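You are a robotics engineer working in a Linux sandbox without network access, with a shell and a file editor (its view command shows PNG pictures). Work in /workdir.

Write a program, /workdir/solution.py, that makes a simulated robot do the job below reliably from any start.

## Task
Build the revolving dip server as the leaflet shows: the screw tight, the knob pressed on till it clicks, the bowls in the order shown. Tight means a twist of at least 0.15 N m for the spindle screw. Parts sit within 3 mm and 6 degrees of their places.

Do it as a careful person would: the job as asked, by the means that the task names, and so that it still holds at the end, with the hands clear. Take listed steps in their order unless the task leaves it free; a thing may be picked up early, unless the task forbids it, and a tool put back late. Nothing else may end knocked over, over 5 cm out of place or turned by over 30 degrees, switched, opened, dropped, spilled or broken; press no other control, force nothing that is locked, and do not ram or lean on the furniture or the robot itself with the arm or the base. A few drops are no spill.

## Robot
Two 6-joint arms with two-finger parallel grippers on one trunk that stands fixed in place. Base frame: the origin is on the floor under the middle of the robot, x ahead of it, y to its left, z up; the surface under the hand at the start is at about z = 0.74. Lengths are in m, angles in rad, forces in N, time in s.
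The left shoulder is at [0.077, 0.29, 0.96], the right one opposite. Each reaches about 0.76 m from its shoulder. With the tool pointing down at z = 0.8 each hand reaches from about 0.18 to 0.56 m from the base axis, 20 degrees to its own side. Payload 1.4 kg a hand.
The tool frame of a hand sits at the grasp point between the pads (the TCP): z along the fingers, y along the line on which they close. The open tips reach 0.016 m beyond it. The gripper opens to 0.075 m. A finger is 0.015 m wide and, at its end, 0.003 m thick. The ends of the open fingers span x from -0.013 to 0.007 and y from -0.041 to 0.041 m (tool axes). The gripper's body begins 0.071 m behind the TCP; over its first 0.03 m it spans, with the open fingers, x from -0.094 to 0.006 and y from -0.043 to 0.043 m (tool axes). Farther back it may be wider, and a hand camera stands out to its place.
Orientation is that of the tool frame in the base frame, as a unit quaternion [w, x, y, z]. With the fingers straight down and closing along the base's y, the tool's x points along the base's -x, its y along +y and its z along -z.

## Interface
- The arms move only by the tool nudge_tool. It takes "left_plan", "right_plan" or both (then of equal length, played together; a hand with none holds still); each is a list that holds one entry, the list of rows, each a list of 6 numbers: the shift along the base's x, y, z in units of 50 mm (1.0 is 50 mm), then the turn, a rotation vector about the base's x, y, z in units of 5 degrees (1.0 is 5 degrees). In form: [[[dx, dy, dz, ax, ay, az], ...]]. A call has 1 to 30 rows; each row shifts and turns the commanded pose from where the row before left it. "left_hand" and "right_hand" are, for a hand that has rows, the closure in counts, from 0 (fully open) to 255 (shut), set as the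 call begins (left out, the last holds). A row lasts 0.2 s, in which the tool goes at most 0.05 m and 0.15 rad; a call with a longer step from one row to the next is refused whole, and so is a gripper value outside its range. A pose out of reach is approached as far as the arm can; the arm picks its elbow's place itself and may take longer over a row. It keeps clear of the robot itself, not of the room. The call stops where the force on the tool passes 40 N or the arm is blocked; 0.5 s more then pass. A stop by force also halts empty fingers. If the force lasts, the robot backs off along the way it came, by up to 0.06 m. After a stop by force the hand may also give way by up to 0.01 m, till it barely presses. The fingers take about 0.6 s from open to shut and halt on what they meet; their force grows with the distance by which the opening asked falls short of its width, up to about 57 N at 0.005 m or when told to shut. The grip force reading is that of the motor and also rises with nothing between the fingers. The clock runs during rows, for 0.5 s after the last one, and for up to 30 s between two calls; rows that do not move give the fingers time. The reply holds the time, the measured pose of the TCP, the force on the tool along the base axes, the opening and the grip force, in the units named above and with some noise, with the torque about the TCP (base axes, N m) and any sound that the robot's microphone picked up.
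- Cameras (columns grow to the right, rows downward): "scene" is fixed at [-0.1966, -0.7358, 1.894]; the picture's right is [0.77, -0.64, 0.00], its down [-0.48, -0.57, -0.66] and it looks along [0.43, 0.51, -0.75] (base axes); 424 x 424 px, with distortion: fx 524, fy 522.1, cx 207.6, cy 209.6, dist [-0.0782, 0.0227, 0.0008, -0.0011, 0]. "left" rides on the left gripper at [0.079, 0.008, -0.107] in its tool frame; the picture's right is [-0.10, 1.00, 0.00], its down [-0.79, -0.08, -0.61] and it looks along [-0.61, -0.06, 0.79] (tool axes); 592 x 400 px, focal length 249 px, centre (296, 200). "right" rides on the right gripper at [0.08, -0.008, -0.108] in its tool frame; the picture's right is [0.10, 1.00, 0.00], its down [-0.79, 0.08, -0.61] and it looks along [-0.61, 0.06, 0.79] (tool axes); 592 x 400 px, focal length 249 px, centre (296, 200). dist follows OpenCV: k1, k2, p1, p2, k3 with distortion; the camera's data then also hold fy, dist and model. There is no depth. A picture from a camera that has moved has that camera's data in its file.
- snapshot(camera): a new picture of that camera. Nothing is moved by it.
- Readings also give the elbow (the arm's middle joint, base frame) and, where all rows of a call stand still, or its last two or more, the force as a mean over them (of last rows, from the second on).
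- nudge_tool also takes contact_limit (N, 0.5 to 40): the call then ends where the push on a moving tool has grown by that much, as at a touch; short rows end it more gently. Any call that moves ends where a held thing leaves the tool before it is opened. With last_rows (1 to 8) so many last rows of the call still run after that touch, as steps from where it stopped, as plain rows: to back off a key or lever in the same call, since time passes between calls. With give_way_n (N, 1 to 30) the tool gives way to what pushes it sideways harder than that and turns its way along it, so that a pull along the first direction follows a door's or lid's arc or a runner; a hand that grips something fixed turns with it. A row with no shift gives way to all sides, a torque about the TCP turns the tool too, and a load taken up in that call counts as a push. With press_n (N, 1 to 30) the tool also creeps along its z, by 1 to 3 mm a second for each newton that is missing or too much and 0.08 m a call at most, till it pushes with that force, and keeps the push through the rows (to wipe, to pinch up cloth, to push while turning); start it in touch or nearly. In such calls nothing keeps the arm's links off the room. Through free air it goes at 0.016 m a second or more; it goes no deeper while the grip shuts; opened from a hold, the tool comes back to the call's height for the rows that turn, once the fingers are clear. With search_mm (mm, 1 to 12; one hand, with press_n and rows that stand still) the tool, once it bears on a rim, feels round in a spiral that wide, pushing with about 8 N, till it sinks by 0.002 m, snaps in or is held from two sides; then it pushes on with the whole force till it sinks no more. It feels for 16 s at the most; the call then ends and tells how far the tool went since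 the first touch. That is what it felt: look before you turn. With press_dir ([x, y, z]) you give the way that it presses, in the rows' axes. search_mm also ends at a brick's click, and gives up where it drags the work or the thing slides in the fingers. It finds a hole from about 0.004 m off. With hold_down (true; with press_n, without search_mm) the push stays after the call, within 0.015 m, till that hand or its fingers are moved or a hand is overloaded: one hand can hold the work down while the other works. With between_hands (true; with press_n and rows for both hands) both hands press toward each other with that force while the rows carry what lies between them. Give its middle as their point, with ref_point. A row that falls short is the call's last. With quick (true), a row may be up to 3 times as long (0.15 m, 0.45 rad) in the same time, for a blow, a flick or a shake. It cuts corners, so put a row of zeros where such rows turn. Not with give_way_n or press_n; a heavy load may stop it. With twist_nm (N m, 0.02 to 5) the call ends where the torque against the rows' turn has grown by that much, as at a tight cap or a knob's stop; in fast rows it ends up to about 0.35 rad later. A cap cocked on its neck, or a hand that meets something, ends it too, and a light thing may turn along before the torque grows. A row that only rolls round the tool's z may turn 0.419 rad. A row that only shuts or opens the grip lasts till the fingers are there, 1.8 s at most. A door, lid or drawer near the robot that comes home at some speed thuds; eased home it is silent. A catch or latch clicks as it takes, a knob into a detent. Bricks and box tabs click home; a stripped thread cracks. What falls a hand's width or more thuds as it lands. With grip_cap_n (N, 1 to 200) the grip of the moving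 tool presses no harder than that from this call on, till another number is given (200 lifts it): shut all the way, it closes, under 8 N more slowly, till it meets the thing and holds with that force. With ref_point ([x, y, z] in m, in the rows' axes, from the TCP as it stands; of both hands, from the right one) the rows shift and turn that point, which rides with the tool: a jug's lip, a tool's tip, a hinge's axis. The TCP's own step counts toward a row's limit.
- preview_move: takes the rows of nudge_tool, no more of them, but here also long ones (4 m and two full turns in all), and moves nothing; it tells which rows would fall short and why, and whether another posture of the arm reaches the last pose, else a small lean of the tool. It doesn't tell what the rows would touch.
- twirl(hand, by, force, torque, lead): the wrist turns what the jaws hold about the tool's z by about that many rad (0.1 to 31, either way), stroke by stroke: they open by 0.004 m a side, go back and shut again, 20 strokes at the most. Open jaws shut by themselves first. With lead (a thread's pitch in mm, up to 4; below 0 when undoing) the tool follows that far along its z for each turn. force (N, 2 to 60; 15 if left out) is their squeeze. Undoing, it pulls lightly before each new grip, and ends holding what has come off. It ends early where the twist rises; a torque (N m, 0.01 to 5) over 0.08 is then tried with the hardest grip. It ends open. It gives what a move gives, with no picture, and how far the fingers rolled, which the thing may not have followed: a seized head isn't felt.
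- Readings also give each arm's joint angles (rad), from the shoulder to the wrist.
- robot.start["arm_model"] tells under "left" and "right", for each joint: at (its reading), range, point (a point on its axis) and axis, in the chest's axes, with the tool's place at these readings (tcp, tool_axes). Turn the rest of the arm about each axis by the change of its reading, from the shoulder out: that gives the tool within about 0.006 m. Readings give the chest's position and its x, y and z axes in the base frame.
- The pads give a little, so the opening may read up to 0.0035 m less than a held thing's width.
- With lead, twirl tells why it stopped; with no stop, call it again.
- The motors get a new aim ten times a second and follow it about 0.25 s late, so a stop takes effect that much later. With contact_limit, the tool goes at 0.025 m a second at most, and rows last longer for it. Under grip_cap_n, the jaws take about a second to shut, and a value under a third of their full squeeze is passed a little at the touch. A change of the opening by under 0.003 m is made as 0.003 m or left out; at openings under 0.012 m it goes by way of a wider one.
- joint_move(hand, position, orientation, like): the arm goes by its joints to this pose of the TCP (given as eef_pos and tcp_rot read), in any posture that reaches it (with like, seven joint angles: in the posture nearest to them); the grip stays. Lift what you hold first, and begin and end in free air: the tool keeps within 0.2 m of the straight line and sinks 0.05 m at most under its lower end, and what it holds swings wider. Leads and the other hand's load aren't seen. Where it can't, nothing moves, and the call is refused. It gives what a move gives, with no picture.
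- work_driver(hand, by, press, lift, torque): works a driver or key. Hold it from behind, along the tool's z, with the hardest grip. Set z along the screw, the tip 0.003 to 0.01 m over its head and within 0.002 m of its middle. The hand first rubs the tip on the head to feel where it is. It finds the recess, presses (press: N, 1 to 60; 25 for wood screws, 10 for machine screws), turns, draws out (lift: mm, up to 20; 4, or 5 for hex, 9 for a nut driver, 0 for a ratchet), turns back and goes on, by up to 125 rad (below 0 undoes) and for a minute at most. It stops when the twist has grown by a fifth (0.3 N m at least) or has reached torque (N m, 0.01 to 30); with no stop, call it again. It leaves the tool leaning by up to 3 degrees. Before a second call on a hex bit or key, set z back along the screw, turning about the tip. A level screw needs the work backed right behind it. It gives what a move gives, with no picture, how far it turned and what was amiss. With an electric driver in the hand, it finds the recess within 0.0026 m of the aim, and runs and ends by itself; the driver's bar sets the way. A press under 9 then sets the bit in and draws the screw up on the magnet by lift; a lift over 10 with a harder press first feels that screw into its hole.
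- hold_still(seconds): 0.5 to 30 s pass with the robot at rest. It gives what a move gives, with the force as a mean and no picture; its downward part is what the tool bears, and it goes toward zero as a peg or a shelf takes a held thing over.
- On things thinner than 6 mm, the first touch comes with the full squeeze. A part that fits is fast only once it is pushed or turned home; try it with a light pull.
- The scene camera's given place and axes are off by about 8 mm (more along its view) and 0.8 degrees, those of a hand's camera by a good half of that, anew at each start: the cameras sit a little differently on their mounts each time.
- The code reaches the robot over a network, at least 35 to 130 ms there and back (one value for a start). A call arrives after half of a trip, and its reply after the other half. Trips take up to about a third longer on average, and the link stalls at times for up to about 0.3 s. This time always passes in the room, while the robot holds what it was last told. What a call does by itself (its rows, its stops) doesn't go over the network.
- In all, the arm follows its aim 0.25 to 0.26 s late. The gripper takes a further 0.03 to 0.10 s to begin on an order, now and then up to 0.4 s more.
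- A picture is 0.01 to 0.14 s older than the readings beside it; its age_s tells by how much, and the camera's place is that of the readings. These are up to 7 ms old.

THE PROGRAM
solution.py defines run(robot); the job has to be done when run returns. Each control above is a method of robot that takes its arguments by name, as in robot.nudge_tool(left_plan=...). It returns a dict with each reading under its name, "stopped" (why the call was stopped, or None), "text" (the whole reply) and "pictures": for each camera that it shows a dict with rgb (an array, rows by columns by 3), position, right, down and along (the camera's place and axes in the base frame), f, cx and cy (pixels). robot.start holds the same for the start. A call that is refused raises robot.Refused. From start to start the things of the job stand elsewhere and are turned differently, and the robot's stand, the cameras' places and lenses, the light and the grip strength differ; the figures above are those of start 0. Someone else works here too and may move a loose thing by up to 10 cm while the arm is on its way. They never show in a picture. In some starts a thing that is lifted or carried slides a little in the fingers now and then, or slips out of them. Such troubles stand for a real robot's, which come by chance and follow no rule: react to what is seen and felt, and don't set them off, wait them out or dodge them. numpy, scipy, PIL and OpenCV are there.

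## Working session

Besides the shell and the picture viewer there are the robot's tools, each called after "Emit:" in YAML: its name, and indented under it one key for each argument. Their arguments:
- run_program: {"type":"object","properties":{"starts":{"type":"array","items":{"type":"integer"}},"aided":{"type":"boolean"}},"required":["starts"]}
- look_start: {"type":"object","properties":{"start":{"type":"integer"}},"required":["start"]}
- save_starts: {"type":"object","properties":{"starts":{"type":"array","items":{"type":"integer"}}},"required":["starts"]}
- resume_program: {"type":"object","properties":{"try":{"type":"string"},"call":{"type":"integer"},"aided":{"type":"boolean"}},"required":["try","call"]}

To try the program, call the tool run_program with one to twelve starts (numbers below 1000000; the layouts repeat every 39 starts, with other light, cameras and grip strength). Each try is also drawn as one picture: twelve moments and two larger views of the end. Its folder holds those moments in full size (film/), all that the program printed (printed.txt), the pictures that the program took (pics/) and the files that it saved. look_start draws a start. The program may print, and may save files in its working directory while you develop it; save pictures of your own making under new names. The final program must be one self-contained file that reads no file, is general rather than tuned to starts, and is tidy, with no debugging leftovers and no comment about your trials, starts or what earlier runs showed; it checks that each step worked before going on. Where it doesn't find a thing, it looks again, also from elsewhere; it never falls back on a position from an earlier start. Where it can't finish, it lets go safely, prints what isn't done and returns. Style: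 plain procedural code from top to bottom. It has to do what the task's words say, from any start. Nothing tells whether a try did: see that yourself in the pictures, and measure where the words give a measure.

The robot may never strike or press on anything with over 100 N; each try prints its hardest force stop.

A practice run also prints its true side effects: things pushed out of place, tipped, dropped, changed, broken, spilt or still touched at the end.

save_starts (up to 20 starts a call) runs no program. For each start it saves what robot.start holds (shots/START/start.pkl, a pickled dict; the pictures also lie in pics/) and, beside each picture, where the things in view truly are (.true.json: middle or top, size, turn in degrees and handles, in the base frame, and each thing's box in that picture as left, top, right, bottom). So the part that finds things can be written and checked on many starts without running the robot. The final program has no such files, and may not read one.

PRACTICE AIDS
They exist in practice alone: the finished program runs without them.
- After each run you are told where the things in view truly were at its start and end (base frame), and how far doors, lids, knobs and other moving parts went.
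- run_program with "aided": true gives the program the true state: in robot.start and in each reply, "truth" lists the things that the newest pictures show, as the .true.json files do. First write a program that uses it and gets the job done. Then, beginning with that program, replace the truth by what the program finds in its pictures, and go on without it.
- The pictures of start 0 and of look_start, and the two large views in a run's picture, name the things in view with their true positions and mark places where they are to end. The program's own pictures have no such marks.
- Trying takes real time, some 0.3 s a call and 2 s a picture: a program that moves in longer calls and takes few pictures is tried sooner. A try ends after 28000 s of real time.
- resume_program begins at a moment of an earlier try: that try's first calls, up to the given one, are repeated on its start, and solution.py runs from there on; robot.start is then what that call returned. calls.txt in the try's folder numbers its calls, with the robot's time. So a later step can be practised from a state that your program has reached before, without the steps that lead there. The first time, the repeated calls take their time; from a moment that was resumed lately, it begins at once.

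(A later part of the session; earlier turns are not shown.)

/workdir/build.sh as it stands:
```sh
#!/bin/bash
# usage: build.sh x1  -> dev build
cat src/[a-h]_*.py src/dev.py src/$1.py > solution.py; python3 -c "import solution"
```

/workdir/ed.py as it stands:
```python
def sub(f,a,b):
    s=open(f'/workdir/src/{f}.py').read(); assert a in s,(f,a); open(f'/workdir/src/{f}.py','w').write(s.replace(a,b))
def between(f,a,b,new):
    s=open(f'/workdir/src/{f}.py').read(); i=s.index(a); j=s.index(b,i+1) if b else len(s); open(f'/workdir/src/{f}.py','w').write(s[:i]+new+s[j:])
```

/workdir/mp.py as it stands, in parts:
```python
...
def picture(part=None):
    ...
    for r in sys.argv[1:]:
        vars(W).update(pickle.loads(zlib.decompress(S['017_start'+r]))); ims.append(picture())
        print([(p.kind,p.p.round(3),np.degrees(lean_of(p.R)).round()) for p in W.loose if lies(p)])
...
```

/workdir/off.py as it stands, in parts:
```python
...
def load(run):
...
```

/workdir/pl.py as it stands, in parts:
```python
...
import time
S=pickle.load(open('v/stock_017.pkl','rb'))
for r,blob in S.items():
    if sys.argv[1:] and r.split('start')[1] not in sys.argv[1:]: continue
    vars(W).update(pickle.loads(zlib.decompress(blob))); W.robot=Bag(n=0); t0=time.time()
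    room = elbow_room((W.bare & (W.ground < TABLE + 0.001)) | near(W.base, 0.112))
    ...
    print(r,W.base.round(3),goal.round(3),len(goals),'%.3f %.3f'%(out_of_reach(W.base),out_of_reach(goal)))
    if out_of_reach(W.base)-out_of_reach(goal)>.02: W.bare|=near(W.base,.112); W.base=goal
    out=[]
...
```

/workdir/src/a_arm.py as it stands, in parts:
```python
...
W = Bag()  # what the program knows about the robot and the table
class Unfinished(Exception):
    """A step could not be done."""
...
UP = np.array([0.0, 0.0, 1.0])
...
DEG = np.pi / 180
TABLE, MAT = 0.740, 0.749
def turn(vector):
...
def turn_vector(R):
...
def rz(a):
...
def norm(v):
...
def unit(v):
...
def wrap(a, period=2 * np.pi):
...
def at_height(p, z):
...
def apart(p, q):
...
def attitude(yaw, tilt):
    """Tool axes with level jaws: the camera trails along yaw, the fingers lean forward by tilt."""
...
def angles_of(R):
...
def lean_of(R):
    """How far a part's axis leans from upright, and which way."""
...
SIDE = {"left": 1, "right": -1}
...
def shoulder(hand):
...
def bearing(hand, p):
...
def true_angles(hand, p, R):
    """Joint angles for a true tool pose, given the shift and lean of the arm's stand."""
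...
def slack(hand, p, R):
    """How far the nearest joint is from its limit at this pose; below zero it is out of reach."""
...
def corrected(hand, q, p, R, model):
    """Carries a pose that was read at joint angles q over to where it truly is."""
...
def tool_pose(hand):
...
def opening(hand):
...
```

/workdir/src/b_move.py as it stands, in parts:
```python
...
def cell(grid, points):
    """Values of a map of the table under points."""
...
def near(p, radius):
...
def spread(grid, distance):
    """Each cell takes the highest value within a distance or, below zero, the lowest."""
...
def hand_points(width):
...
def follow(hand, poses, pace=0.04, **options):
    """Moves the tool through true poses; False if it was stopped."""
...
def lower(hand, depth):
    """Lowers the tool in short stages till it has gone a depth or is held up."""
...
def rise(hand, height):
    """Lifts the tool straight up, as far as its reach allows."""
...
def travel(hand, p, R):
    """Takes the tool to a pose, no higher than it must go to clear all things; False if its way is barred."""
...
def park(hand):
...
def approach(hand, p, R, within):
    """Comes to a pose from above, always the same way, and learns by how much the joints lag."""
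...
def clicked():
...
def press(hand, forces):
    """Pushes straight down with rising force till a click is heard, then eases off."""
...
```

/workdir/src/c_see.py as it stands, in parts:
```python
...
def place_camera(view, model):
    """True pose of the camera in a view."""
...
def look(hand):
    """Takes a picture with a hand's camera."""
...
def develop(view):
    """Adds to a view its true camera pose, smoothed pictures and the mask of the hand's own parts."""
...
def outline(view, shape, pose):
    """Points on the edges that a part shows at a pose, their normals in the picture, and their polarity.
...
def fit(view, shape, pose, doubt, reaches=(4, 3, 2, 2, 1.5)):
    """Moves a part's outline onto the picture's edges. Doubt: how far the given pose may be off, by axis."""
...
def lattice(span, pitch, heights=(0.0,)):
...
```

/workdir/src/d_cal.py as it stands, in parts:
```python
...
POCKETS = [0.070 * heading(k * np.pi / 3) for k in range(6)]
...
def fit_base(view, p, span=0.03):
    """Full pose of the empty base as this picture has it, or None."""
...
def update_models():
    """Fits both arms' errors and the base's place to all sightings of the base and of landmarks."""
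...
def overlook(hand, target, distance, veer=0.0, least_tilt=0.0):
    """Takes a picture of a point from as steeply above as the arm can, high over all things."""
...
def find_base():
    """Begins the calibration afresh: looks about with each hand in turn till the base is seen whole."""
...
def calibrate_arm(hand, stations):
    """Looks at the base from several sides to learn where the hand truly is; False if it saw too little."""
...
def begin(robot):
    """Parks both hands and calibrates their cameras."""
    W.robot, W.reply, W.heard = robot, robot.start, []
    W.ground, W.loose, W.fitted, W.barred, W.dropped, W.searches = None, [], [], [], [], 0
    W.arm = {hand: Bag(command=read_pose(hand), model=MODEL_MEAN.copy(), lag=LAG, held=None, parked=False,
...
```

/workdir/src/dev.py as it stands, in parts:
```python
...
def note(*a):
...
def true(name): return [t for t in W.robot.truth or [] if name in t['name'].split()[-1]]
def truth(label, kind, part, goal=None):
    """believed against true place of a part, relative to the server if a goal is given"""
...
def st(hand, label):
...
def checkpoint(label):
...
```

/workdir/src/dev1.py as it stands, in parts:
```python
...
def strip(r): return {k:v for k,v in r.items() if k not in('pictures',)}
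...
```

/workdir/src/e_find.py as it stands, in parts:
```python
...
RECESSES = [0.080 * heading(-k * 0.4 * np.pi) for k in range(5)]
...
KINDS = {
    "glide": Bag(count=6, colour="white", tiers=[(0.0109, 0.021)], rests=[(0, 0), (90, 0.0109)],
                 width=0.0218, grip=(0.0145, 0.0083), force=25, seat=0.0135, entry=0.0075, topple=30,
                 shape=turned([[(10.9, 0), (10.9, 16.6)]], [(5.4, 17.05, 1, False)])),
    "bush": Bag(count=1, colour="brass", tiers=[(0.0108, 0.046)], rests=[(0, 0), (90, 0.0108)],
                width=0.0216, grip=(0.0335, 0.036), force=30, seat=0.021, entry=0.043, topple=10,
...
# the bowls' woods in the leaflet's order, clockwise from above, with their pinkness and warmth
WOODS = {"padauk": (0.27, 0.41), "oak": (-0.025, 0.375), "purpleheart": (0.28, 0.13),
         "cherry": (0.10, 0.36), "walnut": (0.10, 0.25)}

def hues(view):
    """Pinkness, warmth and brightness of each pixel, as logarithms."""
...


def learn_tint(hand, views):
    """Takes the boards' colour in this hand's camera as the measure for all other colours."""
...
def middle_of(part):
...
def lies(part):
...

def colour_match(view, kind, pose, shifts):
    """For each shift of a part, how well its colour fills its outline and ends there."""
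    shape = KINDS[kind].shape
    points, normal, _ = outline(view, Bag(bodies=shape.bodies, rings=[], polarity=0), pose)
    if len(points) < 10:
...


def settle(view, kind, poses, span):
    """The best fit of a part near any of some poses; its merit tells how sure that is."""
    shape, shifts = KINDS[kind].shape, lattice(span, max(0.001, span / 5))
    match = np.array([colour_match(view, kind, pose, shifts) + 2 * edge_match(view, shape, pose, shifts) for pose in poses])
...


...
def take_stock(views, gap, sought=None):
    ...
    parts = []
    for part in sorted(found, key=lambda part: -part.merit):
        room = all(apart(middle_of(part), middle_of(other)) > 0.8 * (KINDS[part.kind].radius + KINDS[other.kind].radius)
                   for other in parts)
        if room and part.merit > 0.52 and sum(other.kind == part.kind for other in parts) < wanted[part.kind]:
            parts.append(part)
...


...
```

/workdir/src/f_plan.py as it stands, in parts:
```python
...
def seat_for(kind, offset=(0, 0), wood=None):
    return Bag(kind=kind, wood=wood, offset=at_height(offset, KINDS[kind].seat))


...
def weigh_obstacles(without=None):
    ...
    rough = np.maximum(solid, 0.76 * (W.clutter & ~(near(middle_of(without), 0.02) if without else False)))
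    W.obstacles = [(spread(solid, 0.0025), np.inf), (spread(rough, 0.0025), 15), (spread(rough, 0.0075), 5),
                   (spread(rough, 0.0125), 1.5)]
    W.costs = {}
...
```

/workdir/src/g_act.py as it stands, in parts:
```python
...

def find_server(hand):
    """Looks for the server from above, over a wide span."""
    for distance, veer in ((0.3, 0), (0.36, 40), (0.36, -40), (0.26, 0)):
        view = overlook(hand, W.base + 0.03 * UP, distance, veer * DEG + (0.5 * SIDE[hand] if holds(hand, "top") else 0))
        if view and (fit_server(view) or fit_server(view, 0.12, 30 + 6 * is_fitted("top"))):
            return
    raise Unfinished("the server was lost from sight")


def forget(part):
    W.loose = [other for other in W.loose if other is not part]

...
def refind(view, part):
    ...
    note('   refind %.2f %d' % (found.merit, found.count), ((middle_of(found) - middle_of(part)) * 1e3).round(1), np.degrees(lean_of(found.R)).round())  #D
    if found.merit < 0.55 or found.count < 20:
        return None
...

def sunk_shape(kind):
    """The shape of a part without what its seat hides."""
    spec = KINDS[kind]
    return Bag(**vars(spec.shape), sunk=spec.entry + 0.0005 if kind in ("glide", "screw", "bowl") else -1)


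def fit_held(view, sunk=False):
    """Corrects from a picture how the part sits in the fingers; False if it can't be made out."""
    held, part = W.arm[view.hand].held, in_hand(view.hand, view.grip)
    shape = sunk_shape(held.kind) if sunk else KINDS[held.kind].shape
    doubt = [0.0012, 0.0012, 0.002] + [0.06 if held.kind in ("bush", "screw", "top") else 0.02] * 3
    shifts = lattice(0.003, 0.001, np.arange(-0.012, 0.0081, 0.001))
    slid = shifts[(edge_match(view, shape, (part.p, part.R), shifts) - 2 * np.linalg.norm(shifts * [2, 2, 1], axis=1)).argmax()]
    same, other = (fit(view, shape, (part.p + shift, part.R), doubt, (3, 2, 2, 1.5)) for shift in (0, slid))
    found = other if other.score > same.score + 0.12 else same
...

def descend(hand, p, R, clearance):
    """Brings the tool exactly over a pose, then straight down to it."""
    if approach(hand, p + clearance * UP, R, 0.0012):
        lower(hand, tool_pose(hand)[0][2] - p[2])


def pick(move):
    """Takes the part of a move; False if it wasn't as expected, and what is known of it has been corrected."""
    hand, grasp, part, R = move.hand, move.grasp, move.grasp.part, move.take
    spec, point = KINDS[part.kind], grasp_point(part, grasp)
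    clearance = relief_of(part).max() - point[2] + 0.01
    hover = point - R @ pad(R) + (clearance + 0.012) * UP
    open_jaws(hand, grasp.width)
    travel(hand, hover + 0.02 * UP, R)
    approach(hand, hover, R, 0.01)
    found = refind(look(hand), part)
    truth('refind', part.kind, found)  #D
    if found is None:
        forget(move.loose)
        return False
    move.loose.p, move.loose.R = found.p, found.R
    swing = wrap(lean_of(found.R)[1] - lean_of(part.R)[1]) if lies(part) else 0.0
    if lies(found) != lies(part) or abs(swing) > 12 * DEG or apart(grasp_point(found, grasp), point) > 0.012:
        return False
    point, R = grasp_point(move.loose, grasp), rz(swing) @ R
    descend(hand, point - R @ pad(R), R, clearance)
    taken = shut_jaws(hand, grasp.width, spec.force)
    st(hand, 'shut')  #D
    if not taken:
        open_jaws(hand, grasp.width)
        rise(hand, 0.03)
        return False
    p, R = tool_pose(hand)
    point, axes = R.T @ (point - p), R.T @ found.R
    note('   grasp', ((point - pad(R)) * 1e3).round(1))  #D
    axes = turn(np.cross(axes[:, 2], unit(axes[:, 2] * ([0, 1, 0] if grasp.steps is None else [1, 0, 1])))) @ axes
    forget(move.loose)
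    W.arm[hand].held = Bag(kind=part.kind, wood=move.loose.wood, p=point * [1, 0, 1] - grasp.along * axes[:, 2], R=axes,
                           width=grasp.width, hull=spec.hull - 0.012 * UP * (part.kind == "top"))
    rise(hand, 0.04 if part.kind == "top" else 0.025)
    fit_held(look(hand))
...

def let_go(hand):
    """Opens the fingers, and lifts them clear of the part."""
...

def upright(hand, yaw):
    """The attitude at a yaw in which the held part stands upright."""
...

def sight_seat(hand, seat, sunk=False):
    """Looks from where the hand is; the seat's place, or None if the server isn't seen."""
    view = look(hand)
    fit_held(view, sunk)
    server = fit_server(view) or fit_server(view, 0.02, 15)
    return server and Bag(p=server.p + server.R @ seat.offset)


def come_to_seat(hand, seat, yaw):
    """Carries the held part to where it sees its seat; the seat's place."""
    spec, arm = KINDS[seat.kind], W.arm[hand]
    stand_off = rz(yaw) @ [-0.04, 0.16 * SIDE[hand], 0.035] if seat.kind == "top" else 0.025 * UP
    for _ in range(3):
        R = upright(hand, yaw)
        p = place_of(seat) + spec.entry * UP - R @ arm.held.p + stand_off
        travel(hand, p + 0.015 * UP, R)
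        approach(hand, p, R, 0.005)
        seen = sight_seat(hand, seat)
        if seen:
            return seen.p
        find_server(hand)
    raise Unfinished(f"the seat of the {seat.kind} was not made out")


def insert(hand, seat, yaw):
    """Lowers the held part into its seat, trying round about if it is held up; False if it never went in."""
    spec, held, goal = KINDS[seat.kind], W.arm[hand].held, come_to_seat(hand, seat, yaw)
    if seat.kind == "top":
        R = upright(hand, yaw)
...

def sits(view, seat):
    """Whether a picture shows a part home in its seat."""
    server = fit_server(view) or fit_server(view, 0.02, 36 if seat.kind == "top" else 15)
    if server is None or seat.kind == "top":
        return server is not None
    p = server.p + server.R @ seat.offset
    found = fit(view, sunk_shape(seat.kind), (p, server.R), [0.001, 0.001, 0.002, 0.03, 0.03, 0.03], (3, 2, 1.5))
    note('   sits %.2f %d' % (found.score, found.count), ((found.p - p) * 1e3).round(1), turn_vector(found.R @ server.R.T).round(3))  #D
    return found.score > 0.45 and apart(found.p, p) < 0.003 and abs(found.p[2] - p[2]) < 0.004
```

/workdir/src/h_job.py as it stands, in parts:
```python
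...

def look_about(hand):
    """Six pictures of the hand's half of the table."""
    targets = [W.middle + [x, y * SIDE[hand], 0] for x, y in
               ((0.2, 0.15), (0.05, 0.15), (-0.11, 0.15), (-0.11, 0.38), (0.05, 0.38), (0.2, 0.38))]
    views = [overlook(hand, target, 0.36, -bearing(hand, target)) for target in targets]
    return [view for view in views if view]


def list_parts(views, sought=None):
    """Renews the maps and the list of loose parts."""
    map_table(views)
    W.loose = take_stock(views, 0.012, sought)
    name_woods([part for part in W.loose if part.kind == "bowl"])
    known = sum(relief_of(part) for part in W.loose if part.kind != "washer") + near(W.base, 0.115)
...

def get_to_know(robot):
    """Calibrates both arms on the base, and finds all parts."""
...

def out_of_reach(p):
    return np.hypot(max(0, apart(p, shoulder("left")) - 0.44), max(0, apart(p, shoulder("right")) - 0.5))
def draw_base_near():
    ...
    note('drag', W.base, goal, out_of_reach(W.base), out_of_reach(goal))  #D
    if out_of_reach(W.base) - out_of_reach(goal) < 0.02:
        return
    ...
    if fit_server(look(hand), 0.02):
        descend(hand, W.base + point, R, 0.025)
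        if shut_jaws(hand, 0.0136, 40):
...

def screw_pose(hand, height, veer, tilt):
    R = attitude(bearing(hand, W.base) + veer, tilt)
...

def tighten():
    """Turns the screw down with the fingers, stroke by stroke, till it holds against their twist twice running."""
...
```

View /workdir/v/a.png

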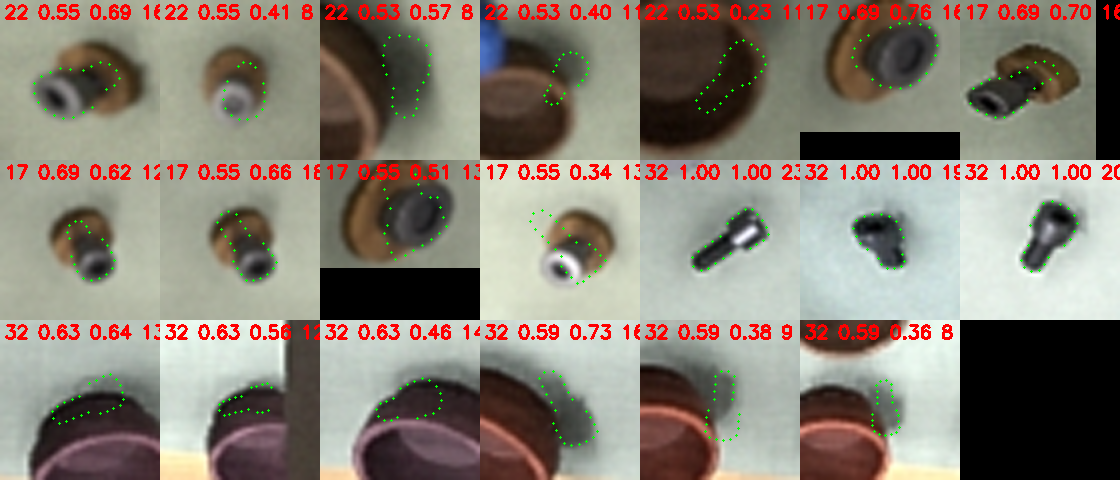

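```bash
cd /workdir && cat > e3.py <<'E'
from ed import *
sub('e_find','''def colour_match(view, kind, pose, shifts):
    """For each shift of a part, how well its colour fills its outline and ends there."""
    shape = KINDS[kind].shape
    points, normal, _ = outline(view, Bag(bodies=shape.bodies, rings=[], polarity=0), pose)''','''def sunk_shape(kind):
    """The shape of a part without what its seat hides."""
    spec = KINDS[kind]
    return Bag(**vars(spec.shape), sunk=spec.entry + 0.0005 if kind in ("glide", "screw", "bowl") else -1)


def loose_shape(kind, pose):
    """A screw stands upright only in a hole."""
    return sunk_shape(kind) if kind == "screw" and pose[1][2, 2] > 0.7 else KINDS[kind].shape


def colour_match(view, kind, pose, shifts):
    """For each shift of a part, how well its colour fills its outline and ends there."""
    points, normal, _ = outline(view, Bag(**{**vars(loose_shape(kind, pose)), "rings": []}), pose)''')
sub('e_find','shape, shifts = KINDS[kind].shape, lattice(span, max(0.001, span / 5))','shape, shifts = loose_shape(kind, poses[0]), lattice(span, max(0.001, span / 5))')
sub('e_find','''    for part in sorted(found, key=lambda part: -part.merit):
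        room = all(apart(middle_of(part), middle_of(other)) > 0.8 * (KINDS[part.kind].radius + KINDS[other.kind].radius)
                   for other in parts)''','''    for part in sorted(found, key=lambda part: 0.15 * sum(apart(p, middle_of(part)) < 0.02 for _, p, _ in W.barred) - part.merit):
        room = all(apart(middle_of(part), middle_of(other))
                   > (0.8 if other.kind == part.kind else 1.05) * (KINDS[part.kind].radius + KINDS[other.kind].radius)
                   for other in parts)''')
sub('e_find','part.merit > 0.52','part.merit > 0.5')
between('e_find','WOODS = {','def hues(','''WOODS = {"padauk": (0.245, 0.325), "oak": (-0.005, 0.31), "purpleheart": (0.245, 0.095),
         "cherry": (0.097, 0.305), "walnut": (0.10, 0.188)}


''')
between('g_act','def find_server(','def forget(','''def find_server(hand):
    """Looks for the server from above, over a wide span; False if it isn't seen."""
    for distance, veer in ((0.28, 0), (0.36, 40), (0.36, -40), (0.24, 0)):
        view = overlook(hand, W.base + 0.03 * UP, distance, veer * DEG + (0.5 * SIDE[hand] if holds(hand, "top") else 0))
        found = view and fit_server(view)
        if view and (found and found.score > 0.7 or fit_server(view, 0.12, 180) or found):
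            return True
    return False


''')
sub('g_act','if found.merit < 0.55 or found.count < 20:','if max(found.merit, found.score - 0.25) < 0.55 or found.count < 18:')
between('g_act','def sunk_shape(','def fit_held(','')
sub('g_act','''    shape = sunk_shape(held.kind) if sunk else KINDS[held.kind].shape
''','''    shape, view = sunk_shape(held.kind) if sunk else KINDS[held.kind].shape, clear_view(view, part)
''')
between('g_act','def descend(','def let_go(','''def descend(hand, p, R, clearance):
    """Brings the tool exactly over a pose, then straight down to it; False if it didn't get there."""
    if approach(hand, p + clearance * UP, R, 0.0012):
        lower(hand, tool_pose(hand)[0][2] - p[2])
    return norm(tool_pose(hand)[0] - p) < 0.006


def take(move):
    """Grips the part of a move; False if it wasn't as expected, and what is known of it has been corrected."""
    hand, grasp, part, R = move.hand, move.grasp, move.grasp.part, move.take
    spec, point = KINDS[part.kind], grasp_point(part, grasp)
    clearance = relief_of(part).max() - point[2] + 0.01
    hover = point - R @ pad(R) + (clearance + 0.012) * UP
    open_jaws(hand, grasp.width)
    W.barred.append((hand, point, R))
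    if not (travel(hand, hover + 0.02 * UP, R) and approach(hand, hover, R, 0.01)):
        return False
    found = refind(look(hand), part)
    truth('refind', part.kind, found)  #D
    if found is None:
        W.loose, W.stale = [other for other in W.loose if other is not move.loose], True
        return False
    move.loose.p, move.loose.R = found.p, found.R
    swing = wrap(lean_of(found.R)[1] - lean_of(part.R)[1]) if lies(part) else 0.0
    if lies(found) != lies(part) or abs(swing) > 12 * DEG or apart(grasp_point(found, grasp), point) > 0.012:
        W.barred.pop()
        return False
    point, R = grasp_point(move.loose, grasp), rz(swing) @ R
    taken = descend(hand, point - R @ pad(R), R, clearance) and shut_jaws(hand, grasp.width, spec.force)
    st(hand, 'shut')  #D
    if not taken:
        note('NOT TAKEN', ((tool_pose(hand)[0] + tool_pose(hand)[1] @ pad(R) - point) * 1e3).round(1), opening(hand))  #D
        open_jaws(hand, grasp.width)
        rise(hand, 0.03)
        return False
    W.barred.pop()
    p, R = tool_pose(hand)
    point, axes = R.T @ (point - p), R.T @ found.R
    note('   grasp', ((point - pad(R)) * 1e3).round(1))  #D
    axes = turn(np.cross(axes[:, 2], unit(axes[:, 2] * ([0, 1, 0] if grasp.steps is None else [1, 0, 1])))) @ axes
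    forget(move.loose)
    W.bare |= (relief_of(move.loose) > 0) & (part.kind not in ("washer", "screw"))
    W.arm[hand].held = Bag(kind=part.kind, wood=move.loose.wood, p=point * [1, 0, 1] - grasp.along * axes[:, 2], R=axes,
                           width=grasp.width, hull=spec.hull - 0.012 * UP * (part.kind == "top"))
    return True


''')
sub('g_act','''        W.loose, W.stale = [other for other in W.loose if other is not move.loose], True
''','''        W.stale = True
''')
sub('g_act','''def upright(hand, yaw):''','''def set_aside(hand):
    """Puts the held part down on the free spot that is easiest to reach."""
    held, tilt = W.arm[hand].held, angles_of(upright(hand, 0))[1]
    weigh_obstacles()
    ways = [(stance_cost(hand, spot + KINDS[held.kind].grip[0] * UP, held.width, yaw, tilt), yaw, tuple(spot))
            for spot in free_spots(Bag(kind=held.kind, R=np.eye(3))) for yaw in YAWS]
    cost, yaw, spot = min(ways, default=(np.inf, 0, None))
    if cost < np.inf:
        put_down(hand, Bag(kind=held.kind, p=np.array(spot), R=np.eye(3)), attitude(yaw, tilt))
    else:
        part = in_hand(hand, tool_pose(hand))
        lower(hand, part.p[2] - cell(support(), part.p))
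        let_go(hand)
        W.stale = True


def upright(hand, yaw):''')
between('g_act','def sight_seat(','def insert(','''def sight_seat(hand, seat, sunk=False):
    """Looks from where the hand is; the seat's place, or None if the server isn't seen."""
    view = look(hand)
    fit_held(view, sunk)
    server = fit_server(view) or fit_server(view, 0.02, 15)
    return server and Bag(p=server.p + server.R @ seat.offset)


def come_to_seat(hand, seat, yaw):
    """Carries the held part to where it sees its seat; the seat's place, or None."""
    spec, arm = KINDS[seat.kind], W.arm[hand]
    stand_off = rz(yaw) @ [-0.04, 0.16 * SIDE[hand], 0.035] if seat.kind == "top" else 0.025 * UP
    for _ in range(3):
        R, before = upright(hand, yaw), place_of(seat)
        p = before + spec.entry * UP - R @ arm.held.p + stand_off
        seen = travel(hand, p + 0.015 * UP, R) and approach(hand, p, R, 0.005) and sight_seat(hand, seat)
        if seen:
            return seen
        if not find_server(hand):
            break
    return None


''')
sub('g_act','''    spec, held, goal = KINDS[seat.kind], W.arm[hand].held, come_to_seat(hand, seat, yaw)
''','''    spec, held, seen = KINDS[seat.kind], W.arm[hand].held, come_to_seat(hand, seat, yaw)
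    if not seen:
        return False
    goal = seen.p
''')
between('g_act','def sits(',None,'''def sits(view, seat):
    """Whether a picture shows a part home in its seat."""
    if seat.kind == "top":
        server = fit_server(view, 0.012, 36)
        return bool(server) and abs(server.p[2] - TABLE) < 0.006 and server.R[2, 2] > np.cos(3 * DEG)
    part = Bag(kind=seat.kind, p=place_of(seat), R=np.eye(3))
    server = fit_server(behind(view, [part])) or fit_server(behind(view, [part]), 0.02, 15)
    if not server:
        return False
    p, view = server.p + server.R @ seat.offset, clear_view(view, part)
    found = fit(view, sunk_shape(seat.kind), (p, server.R), [0.001, 0.001, 0.002, 0.03, 0.03, 0.03], (3, 2, 1.5))
    white = colour_match(view, seat.kind, (found.p, found.R), np.zeros((1, 3)))[0]
    note('   sits %.2f %d %.2f' % (found.score, found.count, white), ((found.p - p) * 1e3).round(1), turn_vector(found.R @ server.R.T).round(3))  #D
    return (found.score > 0.45 and apart(found.p, p) < 0.003 and abs(found.p[2] - p[2]) < 0.004
            and (white > 0.25 or KINDS[seat.kind].colour != "white"))


def check_seats(hand, seats):
    """Looks at the server from above and from two sides, and notes which of some seats have their parts."""
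    doubtful = seats
    W.fitted = [seat for seat in W.fitted if not any(seat is other for other in seats)] + seats
    for again in (False, True):
        for distance, veer in ((0.24, 0), (0.2, 60), (0.2, -60)) if not again or find_server(hand) else ():
            view = overlook(hand, W.base + 0.03 * UP, distance, veer * DEG)
            doubtful = [seat for seat in doubtful if not (view and sits(view, seat))]
            if not doubtful:
                return
            if view and fit_server(view):
                break
    note('EMPTY', [(seat.kind, seat.offset.round(3)) for seat in doubtful])  #D
    W.fitted = [seat for seat in W.fitted if not any(seat is other for other in doubtful)]
    W.stale = True
''')
between('g_act','def check_seats(',None,'''def check_seats(hand, seats):
    """Looks at the server from above, if need be from several sides, and notes which of some seats have their parts."""
    doubtful = seats
    W.fitted = [seat for seat in W.fitted if not any(seat is other for other in seats)] + seats
    for distance, veer in ((0.24, 0), (0.2, 60), (0.2, -60)):
        view = overlook(hand, W.base + 0.03 * UP, distance, veer * DEG)
        doubtful = [seat for seat in doubtful if not (view and sits(view, seat))]
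        if not doubtful:
            return
        if veer == 0 and not (view and fit_server(view)):
            find_server(hand)
    note('EMPTY', [(seat.kind, seat.offset.round(3)) for seat in doubtful])  #D
    W.fitted = [seat for seat in W.fitted if not any(seat is other for other in doubtful)]
    W.stale = True
''')
# ---- job
between('h_job','def look_about(','def list_parts(','''def look_about(hand):
    """Six pictures of the hand's half of the table; each new search takes them from elsewhere."""
    shift, veer = [(0, 0), (0.04, 0.4), (-0.03, -0.4)][W.searches % 3]
    targets = [W.middle + [x + shift, (y + shift) * SIDE[hand], 0] for x, y in
               ((0.2, 0.15), (0.05, 0.15), (-0.11, 0.15), (-0.11, 0.38), (0.05, 0.38), (0.2, 0.38))]
    views = [overlook(hand, target, 0.36, veer - bearing(hand, target)) for target in targets]
    return [view for view in views if view]


''')
sub('h_job','''    W.loose = take_stock(views, 0.012, sought)
''','''    W.loose, W.stale = take_stock(views, 0.012, sought), False
''')
between('h_job','def get_to_know(','def out_of_reach(','''def calibrate_and_survey():
    """Calibrates both arms on the base and looks over the table; the pictures, or None if the base was moved meanwhile."""
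    first, views = find_base(), []
    W.middle = W.base
    for hand in sorted(SIDE, key=lambda hand: hand != first):
        if not calibrate_arm(hand, [(0.25, 0, 0), (0.22, 60, 0), (0.22, -60, 0), (0.24, 0, 30), (0.2, -30, 10)]):
            return None
        if hand == first:
            place = W.base
        own = look_about(hand)
        learn_tint(hand, own)
        views += own
    view, (earlier, p, _) = overlook(first, W.base + 0.02 * UP, 0.25), W.sightings[0]
    eye = place_camera(earlier, W.arm[first].model)
    found = view and fit_base(view, W.base, 0.016)
    note('same base', found and ((found.p - eye[0] - eye[1] @ p) * 1e3).round(1))  #D
    return views if found and norm(found.p - eye[0] - eye[1] @ p) < 0.006 else None


def get_to_know(robot):
    """Learns where the hands truly are, and finds all parts."""
    begin(robot)
    views = calibrate_and_survey() or calibrate_and_survey() or calibrate_and_survey()
    if not views:
        raise Unfinished("the arms could not be calibrated on the base")
    for landmarks in (True, False):
        for view in views:
            develop(view)
        if landmarks:
            map_table(views)
            note_landmarks(take_stock(views, 0.016))
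            update_models()
    list_parts(views)


def search(kind):
    """Looks over the whole table anew."""
    hands = sorted(SIDE, key=lambda hand: W.arm[hand].parked)
    find_server(hands[0])
    list_parts([view for hand in hands for view in look_about(hand)], kind)
    W.searches += 1


''')
sub('h_job','''        if hand == first:
            place = W.base
''','')
sub('h_job','out_of_reach(goal) < 0.02:','out_of_reach(goal) < 0.04:')
between('h_job','        descend(hand, W.base + point, R, 0.025)','def screw_pose(','''        if descend(hand, W.base + point, R, 0.025) and shut_jaws(hand, 0.0136, 40):
            beyond = goal + 0.02 * unit(goal - W.base)
            follow(hand, [(p + point, R) for p in np.linspace(W.base, beyond, 8)[1:]], 0.01)
            follow(hand, [tool_pose(hand)], 0.01)
            W.bare |= near(W.base, 0.112)
            W.base = at_height(tool_pose(hand)[0] - point, TABLE)
            note('dragged', W.base, goal)  #D
        open_jaws(hand, 0.022)
        rise(hand, 0.04)
    find_server(hand)


def bring(seat):
    """One move of a part toward its seat."""
    parts = [part for part in W.loose if part.kind == seat.kind and part.wood == seat.wood]
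    parts = [part for part in parts if part.kind != "glide" or not lies(part) or hasattr(part, "ball_seen") or find_ball(part)]
    move = best_move(parts, seat) if parts else None
    if move is None:
        note('NO WAY', seat.kind, [part.p for part in parts])  #D
        W.barred += [(None, middle_of(part), None) for part in parts]
        W.stale = True
        return
    note('move', seat.kind, move.hand, '%.1f' % move.cost, move.loose.p.round(3), np.degrees([*angles_of(move.take), *angles_of(move.put)]).round(), move.goal and move.goal.p.round(3))  #D
    hand, lag = move.hand, W.arm[move.hand].lag
    if not take(move):
        return
    W.heard = []
    rise(hand, 0.04 if seat.kind == "top" else 0.025)
    fit_held(look(hand))
    truth('lifted', seat.kind, in_hand(hand, tool_pose(hand)))  #D
    if move.goal:
        return put_down(hand, move.goal, move.put)
    if not insert(hand, seat, angles_of(move.put)[0]):
        note('NOT IN', seat.kind)  #D
        W.barred.append((hand, place_of(seat), move.put))
        return set_aside(hand)
    if seat.kind == "knob":
        press(hand, range(8, 37, 4))
    part = in_hand(hand, tool_pose(hand))
    let_go(hand)
    W.fitted.append(seat)
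    if seat.kind == "top":
        W.arm[hand].lag, W.base_yaw = lag, np.arctan2(part.R[1, 0], part.R[0, 0])
    home = sits(look(hand), seat)
    truth('released', seat.kind, part)  #D
    if not home:
        check_seats(hand, [seat])


def install(seat):
    """Fits a part in a seat, and starts over where it slips, isn't found or doesn't sit."""
    if is_fitted(seat.kind, seat.offset): return  #D
    checkpoint(seat.kind)  #D
    for _ in range(12):
        if is_fitted(seat.kind, seat.offset):
            return
        if W.stale:
            search(seat.kind)
        try:
            bring(seat)
        except Slipped as slip:
            hand = slip.args[0]
            note('SLIPPED', seat.kind, in_hand(hand, tool_pose(hand)).p)  #D
            W.dropped.append(in_hand(hand, tool_pose(hand)))
            open_jaws(hand, W.arm[hand].held.width)
            rise(hand, 0.04)
            W.stale = True
            if apart(W.dropped[-1].p, place_of(seat)) < 0.02:
                check_seats(hand, [seat])
    raise Unfinished(f"the {seat.wood or ''} {seat.kind} could not be fitted")


def install_all(seats):
    """Fits some parts in their order, then makes sure that they all still sit."""
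    for _ in range(3):
        for seat in seats:
            install(seat)
        check_seats(min(SIDE, key=lambda hand: W.arm[hand].parked), seats)
        if all(is_fitted(seat.kind, seat.offset) for seat in seats):
            return
    raise Unfinished(f"the {seats[0].kind}s did not stay in their places")


''')
between('h_job','def tighten(',None,'''def tighten(seat):
    """Turns the screw down with the fingers, stroke by stroke, till it holds against their twist twice running."""
    if getattr(W, 'tight', False): return  #D
    checkpoint('tighten')  #D
    hand, spec = min(SIDE, key=lambda hand: apart(shoulder(hand), W.base)), KINDS["screw"]
    for sweep, tilt in ((s * DEG, t * DEG) for s in (90, 75, 60, 45, 30) for t in (14, 20, 26, 32)):
        if min(slack(hand, *screw_pose(hand, 0.84, veer, tilt)) for veer in np.linspace(-sweep, sweep, 7)) > 0.04:
            break
    turns, stops, misses = 0.0, 0, 0
    open_jaws(hand, spec.width)
    while turns < 10 and misses < 5:
        seat.offset[2] = spec.seat - min(PITCH * turns, THREAD)
        height = TABLE + seat.offset[2] + spec.grip[0] + 0.0005
        travel(hand, *screw_pose(hand, height + 0.03, sweep, tilt))
        approach(hand, *screw_pose(hand, height + 0.016, sweep, tilt), 0.01)
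        view = look(hand)
        server = fit_server(view) or fit_server(view, 0.02, 36)
        if server is None:
            misses += 1
            find_server(hand)
            continue
        height += server.p[2] - TABLE
        firm = turns > 4.2
        if descend(hand, *screw_pose(hand, height, sweep, tilt), 0.0105) and shut_jaws(hand, spec.width, 200 if firm else 28):
            start = wrap(angles_of(tool_pose(hand)[1])[0] - bearing(hand, W.base))
            follow(hand, [screw_pose(hand, height, veer, tilt) for veer in np.arange(sweep, -sweep - 0.01, -7 * DEG)[1:]],
                   **({"twist_nm": 0.27 if turns < 7 else 0.19} if firm else {}))
            stroke = start - wrap(angles_of(tool_pose(hand)[1])[0] - bearing(hand, W.base))
            stops = stops + 1 if "torque" in (W.reply["stopped"] or "") else 0
            turns += max(stroke / (2 * np.pi), 0.05)
            note('stroke', '%.0f %.2f' % (stroke / DEG, turns), W.reply[hand + '_wrist_torque'], opening(hand), W.reply[hand + '_finger_force'], [(t['yaw'], t['foot_top_z']) for t in true('screw') + true('base')])  #D
        else:
            note('MISSED HEAD', opening(hand), tool_pose(hand)[0] - screw_pose(hand, height, sweep, tilt)[0])  #D
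            misses += 1
        open_jaws(hand, spec.width)
        rise(hand, 0.025)
        if stops > 1 and (stroke < 30 * DEG or stops > 3):
            seat.offset[2] = spec.seat - THREAD
            if sits(look(hand), seat):
                W.tight = True  #D
                return
    raise Unfinished("the screw did not come tight")


def click_knob(seat):
    """Takes hold of the knob again and presses it till it has clicked."""
    for _ in range(3):
        if clicked():
            return
        W.loose.append(Bag(kind="knob", wood=None, p=place_of(seat), R=np.eye(3)))
        W.fitted.pop()
        move = best_move(W.loose[-1:], seat)
        forget(W.loose[-1])
        if move and take(move):
            press(move.hand, range(12, 45, 4))
            let_go(move.hand)
        W.fitted.append(seat)
    if not clicked():
        raise Unfinished("the knob did not click")


def build():
    install_all([seat_for("glide", pocket) for pocket in POCKETS] + [seat_for("bush")]) if not is_fitted('top') else 0  #D
    screw, knob = seat_for("screw"), seat_for("knob")
    for seat in (seat_for("top"), seat_for("washer"), screw):
        install(seat)
    screw = [s for s in W.fitted if s.kind == 'screw'][0]  #D
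    tighten(screw)
    install(knob)
    click_knob(knob)
    install_all([seat_for("bowl", recess, wood) for recess, wood in zip(RECESSES, WOODS)])


def run(robot):
    try:
        get_to_know(robot)
        draw_base_near()
        build()
        print("The dip server is built.")
    except Unfinished as trouble:
        print("Not done:", trouble)
    for hand in SIDE:
        if not W.arm[hand].parked:
            park(hand)
''')
sub('h_job','def screw_pose(','''PITCH, THREAD = 0.00125, 0.0067  # how far the screw goes down in a turn, and in all


def screw_pose(''')
sub('d_cal','W.ground, W.loose, W.fitted, W.barred, W.dropped, W.searches = None, [], [], [], [], 0','W.ground, W.loose, W.fitted, W.barred, W.dropped, W.searches, W.stale = None, [], [], [], [], 0, False')
E
python3 e3.py; ./build.sh xf; sed -i 's#v/stock_017.pkl#v/stock.pkl#; s#W.robot=Bag(n=0);#W.robot=Bag(n=0); W.barred=[];#; s#>.02: W.bare#>.04: W.bare#' pl.py; sed -i "s#v/stock_017.pkl#v/stock.pkl#; s#S\['017_start'+r\]#S[r]#" mp.py; python3 pl.py
```

```text
017_start13 [ 0.439 -0.05   0.74 ] [0.384 0.005 0.74 ] 690 0.076 0.000
   glide l 19 [ 38 -25  50]>[ 0.38 -0.25]; screw r 11 [-31 -25  55] 19s
017_start17 [0.432 0.045 0.74 ] [0.417 0.045 0.74 ] 958 0.014 0.000
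   bush l 21 [26  0  0]>[0.26 0.16]L; bush l 13 [ -9 -30  60] 23s
017_start21 [ 0.55  -0.019  0.74 ] [0.44  0.006 0.74 ] 444 0.159 0.041
   screw r 35 [44 45 45]>[ 0.43 -0.26]L; screw r 11 [ 54 -20  60]; bowl r 12 [20 45 45]; bowl r 14 [15 50 50] 11s
017_start27 [0.468 0.104 0.74 ] [0.388 0.074 0.74 ] 299 0.075 0.000
   glide NONE; screw r 13 [ -8  45 -35]; bowl r 10 [-100   20   20] 17s
017_start3 [0.363 0.09  0.74 ] [0.363 0.09  0.74 ] 676 0.000 0.000
   screw r 31 [40 20 20]>[ 0.26 -0.14]L; screw r 10 [ 37 -20  60] 17s
017_start30 [0.47  0.125 0.74 ] [0.385 0.08  0.74 ] 296 0.091 0.000
   bush r 20 [-74   0   0]>[ 0.29 -0.39]L; bush r 13 [  5 -30  60]; screw r 22 [17 10 10]>[ 0.35 -0.09]L; screw r 13 [-51 -15  65] 28s
017_start31 [0.461 0.056 0.74 ] [0.416 0.051 0.74 ] 622 0.046 0.000
   screw r 18 [-99  -5  -5]>[0.27 0.04]L; screw l 9 [-38 -25  55]; bowl r 9 [86 35 35] 11s
017_start32 [ 0.524 -0.056  0.74 ] [0.434 0.009 0.74 ] 301 0.147 0.034
   glide l 22 [ 67 -20  50]>[0.56 0.45]; screw r 11 [-36  45 -35]; bowl r 10 [27 40 40] 13s
019_start0 [0.363 0.052 0.74 ] [0.363 0.052 0.74 ] 640 0.000 0.000
   screw r 31 [34 -5 -5]>[ 0.38 -0.19]L; screw r 10 [-49 -25  55] 15s
019_start22 [0.445 0.043 0.74 ] [0.42  0.048 0.74 ] 1185 0.027 0.000
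    13s
```

```bash
cd /workdir && cat > e4.py <<'E'
from ed import *
sub('f_plan','offset=at_height(offset, KINDS[kind].seat))','offset=(offset[0], offset[1], KINDS[kind].seat))')
sub('g_act','W.fitted = [seat for seat in W.fitted if not any(seat is other for other in seats)] + seats','W.fitted += [seat for seat in seats if seat not in W.fitted]')
sub('g_act','W.fitted = [seat for seat in W.fitted if not any(seat is other for other in doubtful)]','W.fitted = [seat for seat in W.fitted if seat not in doubtful]')
sub('g_act','seat.offset.round(3)','np.round(seat.offset, 3)')
sub('h_job','    if is_fitted(seat.kind, seat.offset): return  #D','    if is_fitted(seat.kind, seat.offset): return  #D')
sub('h_job','''        if is_fitted(seat.kind, seat.offset):
            return
''','''        if seat in W.fitted:
            return
''')
sub('h_job','all(is_fitted(seat.kind, seat.offset) for seat in seats)','all(seat in W.fitted for seat in seats)')
sub('h_job','''still sit."""
''','''still sit."""
    if is_fitted('top') and seats[0].kind == 'glide': return  #D
''')
sub('h_job','''[seat_for("bush")]) if not is_fitted('top') else 0  #D''','''[seat_for("bush")])''')
sub('h_job','seat.offset[2] = spec.seat - min(PITCH * turns, THREAD)','seat.offset = 0, 0, spec.seat - min(PITCH * turns, THREAD)')
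sub('h_job','seat.offset[2] = spec.seat - THREAD','seat.offset = 0, 0, spec.seat - THREAD')
sub('h_job','''        W.loose.append(Bag(kind="knob", wood=None, p=place_of(seat), R=np.eye(3)))
        W.fitted.pop()
        move = best_move(W.loose[-1:], seat)
        forget(W.loose[-1])
''','''        W.fitted.remove(seat)
        move = best_move([Bag(kind="knob", wood=None, p=place_of(seat), R=np.eye(3))], seat)
''')
E
python3 e4.py; ./build.sh xf; cat > t1.py <<'E'
from off import *
from mp import picture
S=pickle.load(open('v/stock.pkl','rb')); vars(W).update(pickle.loads(zlib.decompress(S['017_start27']))); W.barred=[]
p=[p for p in W.loose if p.kind=='glide' and lies(p)][0]; print(p.p,np.degrees(lean_of(p.R)))
weigh_obstacles(p)
for h in ['left']:
  for g in grasps(p):
    pt=grasp_point(g.part,g); print(h,g.steps,g.width,np.degrees(wrap(g.yaws[0]-bearing(h,pt))).round(),stances(h,pt,g.width,g.yaws)[0].round())
    for t in (25,35,45):
        R=attitude(g.yaws[0],t*DEG); P=pt-R@pad(R); b=P+hand_points(g.width+PLAY)@R.T; d=cell(W.obstacles[0][0],b)-b[:,2]
        print('   ',t,'slack %.2f %.2f'%(slack(h,P,R),slack(h,P+.035*UP,R)),true_angles(h,P,R).round(2),'%.4f'%d.max(),b[d.argmax()].round(3))
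im=picture(); cv2.imwrite('v/a.png',cv2.resize(im,None,fx=1.8,fy=1.8))
E
python3 t1.py
```

```text
[0.6071 0.222  0.7508] [90.04   88.5075]
left None 0.021 -174.0 [inf inf inf inf inf inf inf inf inf inf inf inf inf inf inf inf inf inf inf inf inf]
    25 slack -1.22 -1.22 [-0.12  1.52  0.24  1.83 -0.04 -3.06] 0.0027 [0.611 0.25  0.746]
    35 slack -1.24 -1.24 [-0.11  1.55  0.24  1.98 -0.05 -3.07] 0.0027 [0.61  0.25  0.746]
    45 slack -1.25 -1.25 [-0.11  1.58  0.24  2.12 -0.06 -3.08] 0.0027 [0.61  0.25  0.746]
left None 0.021 6.0 [inf inf inf inf inf inf inf inf inf inf inf inf inf inf inf inf inf inf inf inf inf]
    25 slack 0.51 0.47 [-0.13  1.1   1.06  0.56  0.04  0.09] 0.0027 [0.605 0.25  0.746]
    35 slack 0.86 0.83 [-0.14  0.96  1.41  0.18  0.06  0.09] 0.0027 [0.605 0.25  0.746]
    45 slack 1.02 1.10 [-0.14  0.89  1.66 -0.18  0.08  0.08] 0.0027 [0.606 0.25  0.746]
left 18 0.0218 96.0 [inf inf inf inf inf inf inf inf inf inf inf inf inf inf inf inf inf inf inf inf inf]
    25 slack -0.31 -0.31 [-0.19  1.5   0.24  1.49  0.43  1.75] -0.0053 [0.589 0.228 0.745]
    35 slack -0.31 -0.31 [-0.24  1.52  0.24  1.54  0.59  1.83] -0.0053 [0.589 0.228 0.745]
    45 slack -0.31 -0.31 [-0.29  1.55  0.24  1.62  0.75  1.94] -0.0053 [0.589 0.229 0.745]
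left -18 0.0218 -84.0 [inf inf inf inf inf inf inf inf inf inf inf inf inf inf inf inf inf inf inf inf inf]
    25 slack -0.31 -0.31 [-0.06  1.5   0.24  1.4  -0.44 -1.53] -0.0053 [0.625 0.233 0.745]
    35 slack -0.31 -0.31 [-0.01  1.52  0.24  1.41 -0.61 -1.59] -0.0053 [0.625 0.232 0.745]
    45 slack -0.31 -0.31 [ 0.04  1.54  0.24  1.44 -0.78 -1.67] -0.0053 [0.625 0.232 0.745]
```

View /workdir/v/a.png

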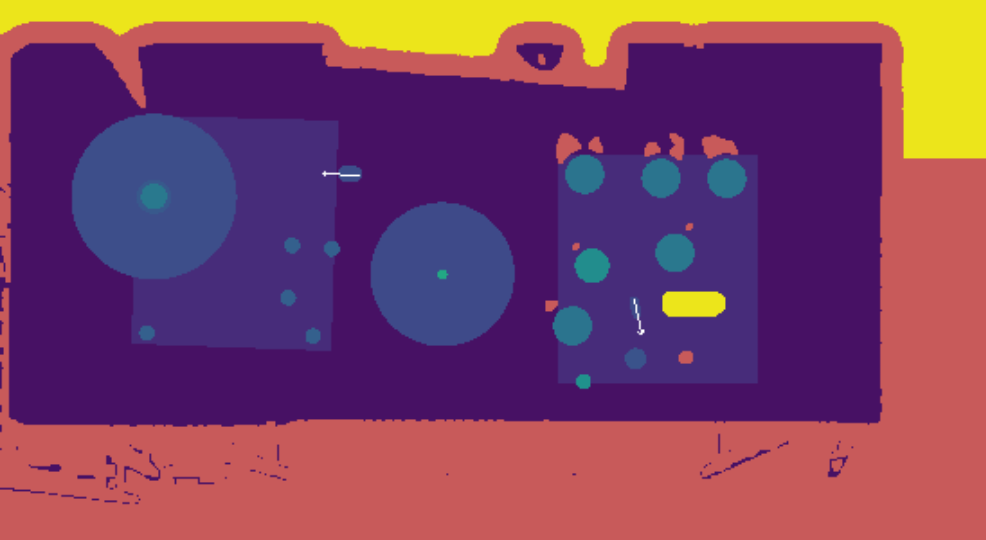

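```bash
cd /workdir && cat > e5.py <<'E'
from ed import *
sub('f_plan','''    W.obstacles = [(spread(solid, 0.0025), np.inf), (spread(rough, 0.0025), 15), (spread(rough, 0.0075), 5),
                   (spread(rough, 0.0125), 1.5)]''','''    solid = solid - 0.004 * (solid < MAT + 0.001)  # a fingertip may come to rest on a board's edge
    W.obstacles = [(spread(solid, 0.0025), np.inf), (spread(rough, 0.0025), 15), (spread(rough, 0.0075), 5),
                   (spread(rough, 0.0125), 1.5)]''')
sub('h_job','''    hands = sorted(SIDE, key=lambda hand: W.arm[hand].parked)
''','''    note('SEARCH', kind)  #D
    hands = sorted(SIDE, key=lambda hand: W.arm[hand].parked)
''')
E
python3 e5.py; ./build.sh xf; python3 pl.py 27; cat > rep.py <<'E'
import sys,glob,re,os
for r in sorted((r for a in sys.argv[1:] for r in glob.glob('/workdir/runs/'+a)),key=lambda r:(r.split('_')[0],int(r.split('start')[1]))):
    if not os.path.exists(r+'/notes.txt'): print(r,'no notes'); continue
    N=open(r+'/notes.txt').read().split('\n'); ev=[]; kind=''; low=0
    for n in N:
        m=re.match(r'\[(\d+)\] *(.*)',n)
        if not m: 
            if 'Error' in n: ev.append(n[:100])
            continue
        c,t=m.groups()
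        if t.startswith('move'):
            kind=t.split()[1]; low=0
            if not t.endswith('None'): ev.append(c+':stage '+kind)
        if re.match('lowered (?!left|right)',t):
            low+=1
            if low>1: ev.append(c+':retry '+kind)
        if re.match('SLIPPED|NOT |NO WAY|EMPTY|MISSED|SEARCH|dragged',t) or 'NONE' in t: ev.append(c+':'+re.sub(r'\s+',' ',t)[:46])
        if t.startswith('!') and not re.search('torque grew|heard: snap|left the tool',t): ev.append(c+':'+re.sub(r'stopped in row|None|\(.*? hand\)|hand out of reach, approached as far as the arm can|the arm would|\s+(?=\s)','',t)[:70])
    st=[n.split() for n in N if '] stroke' in n]
    P=open(r+'/printed.txt').read().strip().split('\n')[-1][:70]
    print(os.path.basename(r),'|',P,'|',N[-2].split()[0],'%.0fs'%float(N[-2].split()[-1]),'strokes',[s[2] for s in st[-4:]],st[-1][3] if st else '','snap' if any('heard: snap' in n for n in N) else '')
    if ev: print('    ','; '.join(ev[:int(os.environ.get('N',14))]),'...' if len(ev)>int(os.environ.get('N',14)) else '')
E
python3 rep.py '019*'
```

```text
017_start27 [0.468 0.104 0.74 ] [0.388 0.074 0.74 ] 299 0.075 0.000
   glide l 56 [ 7 25 25]>[0.32 0.21]L; glide l 16 [ 49 -35  45]>[0.49 0.19]; screw r 13 [ -8  45 -35]; bowl r 10 [-100   20   20] 22s
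019_start0 | Not done: the server was lost from sight | [293] 387s strokes []  
     275:!  ["right : row 22 (row 22:  meet the robot's body; short by 0.023 m ; 276:!  ["right : row 1 (row 1:  meet the robot's body; short by 0.027 m an; 277:!  ["right : row 1 (row 1:  meet the robot's body; short by 0.038 m an; 278:!  ["right : row 1 (row 1:  meet the robot's body; short by 0.037 m an; 280:refind bush NONE; 281:!  ["right : row 1 (row 1:  meet the robot's body; short by 0.034 m an; 284:!  ["right : row 1 (row 1:  meet the robot's body; short by 0.033 m an; 287:!  ["right : row 1 (row 1:  meet the robot's body; short by 0.031 m an; 290:!  ["right : row 1 (row 1:  meet the robot's body; short by 0.031 m an; 293:!  ["right : row 1 (row 1:  meet the robot's body; short by 0.025 m an 
019_start22 | Not done: the walnut bowl could not be fitted | [1246] 1876s strokes ['174', '61', '77', '21'] 5.77 snap
     226:SLIPPED glide; 362:retry bush 
```

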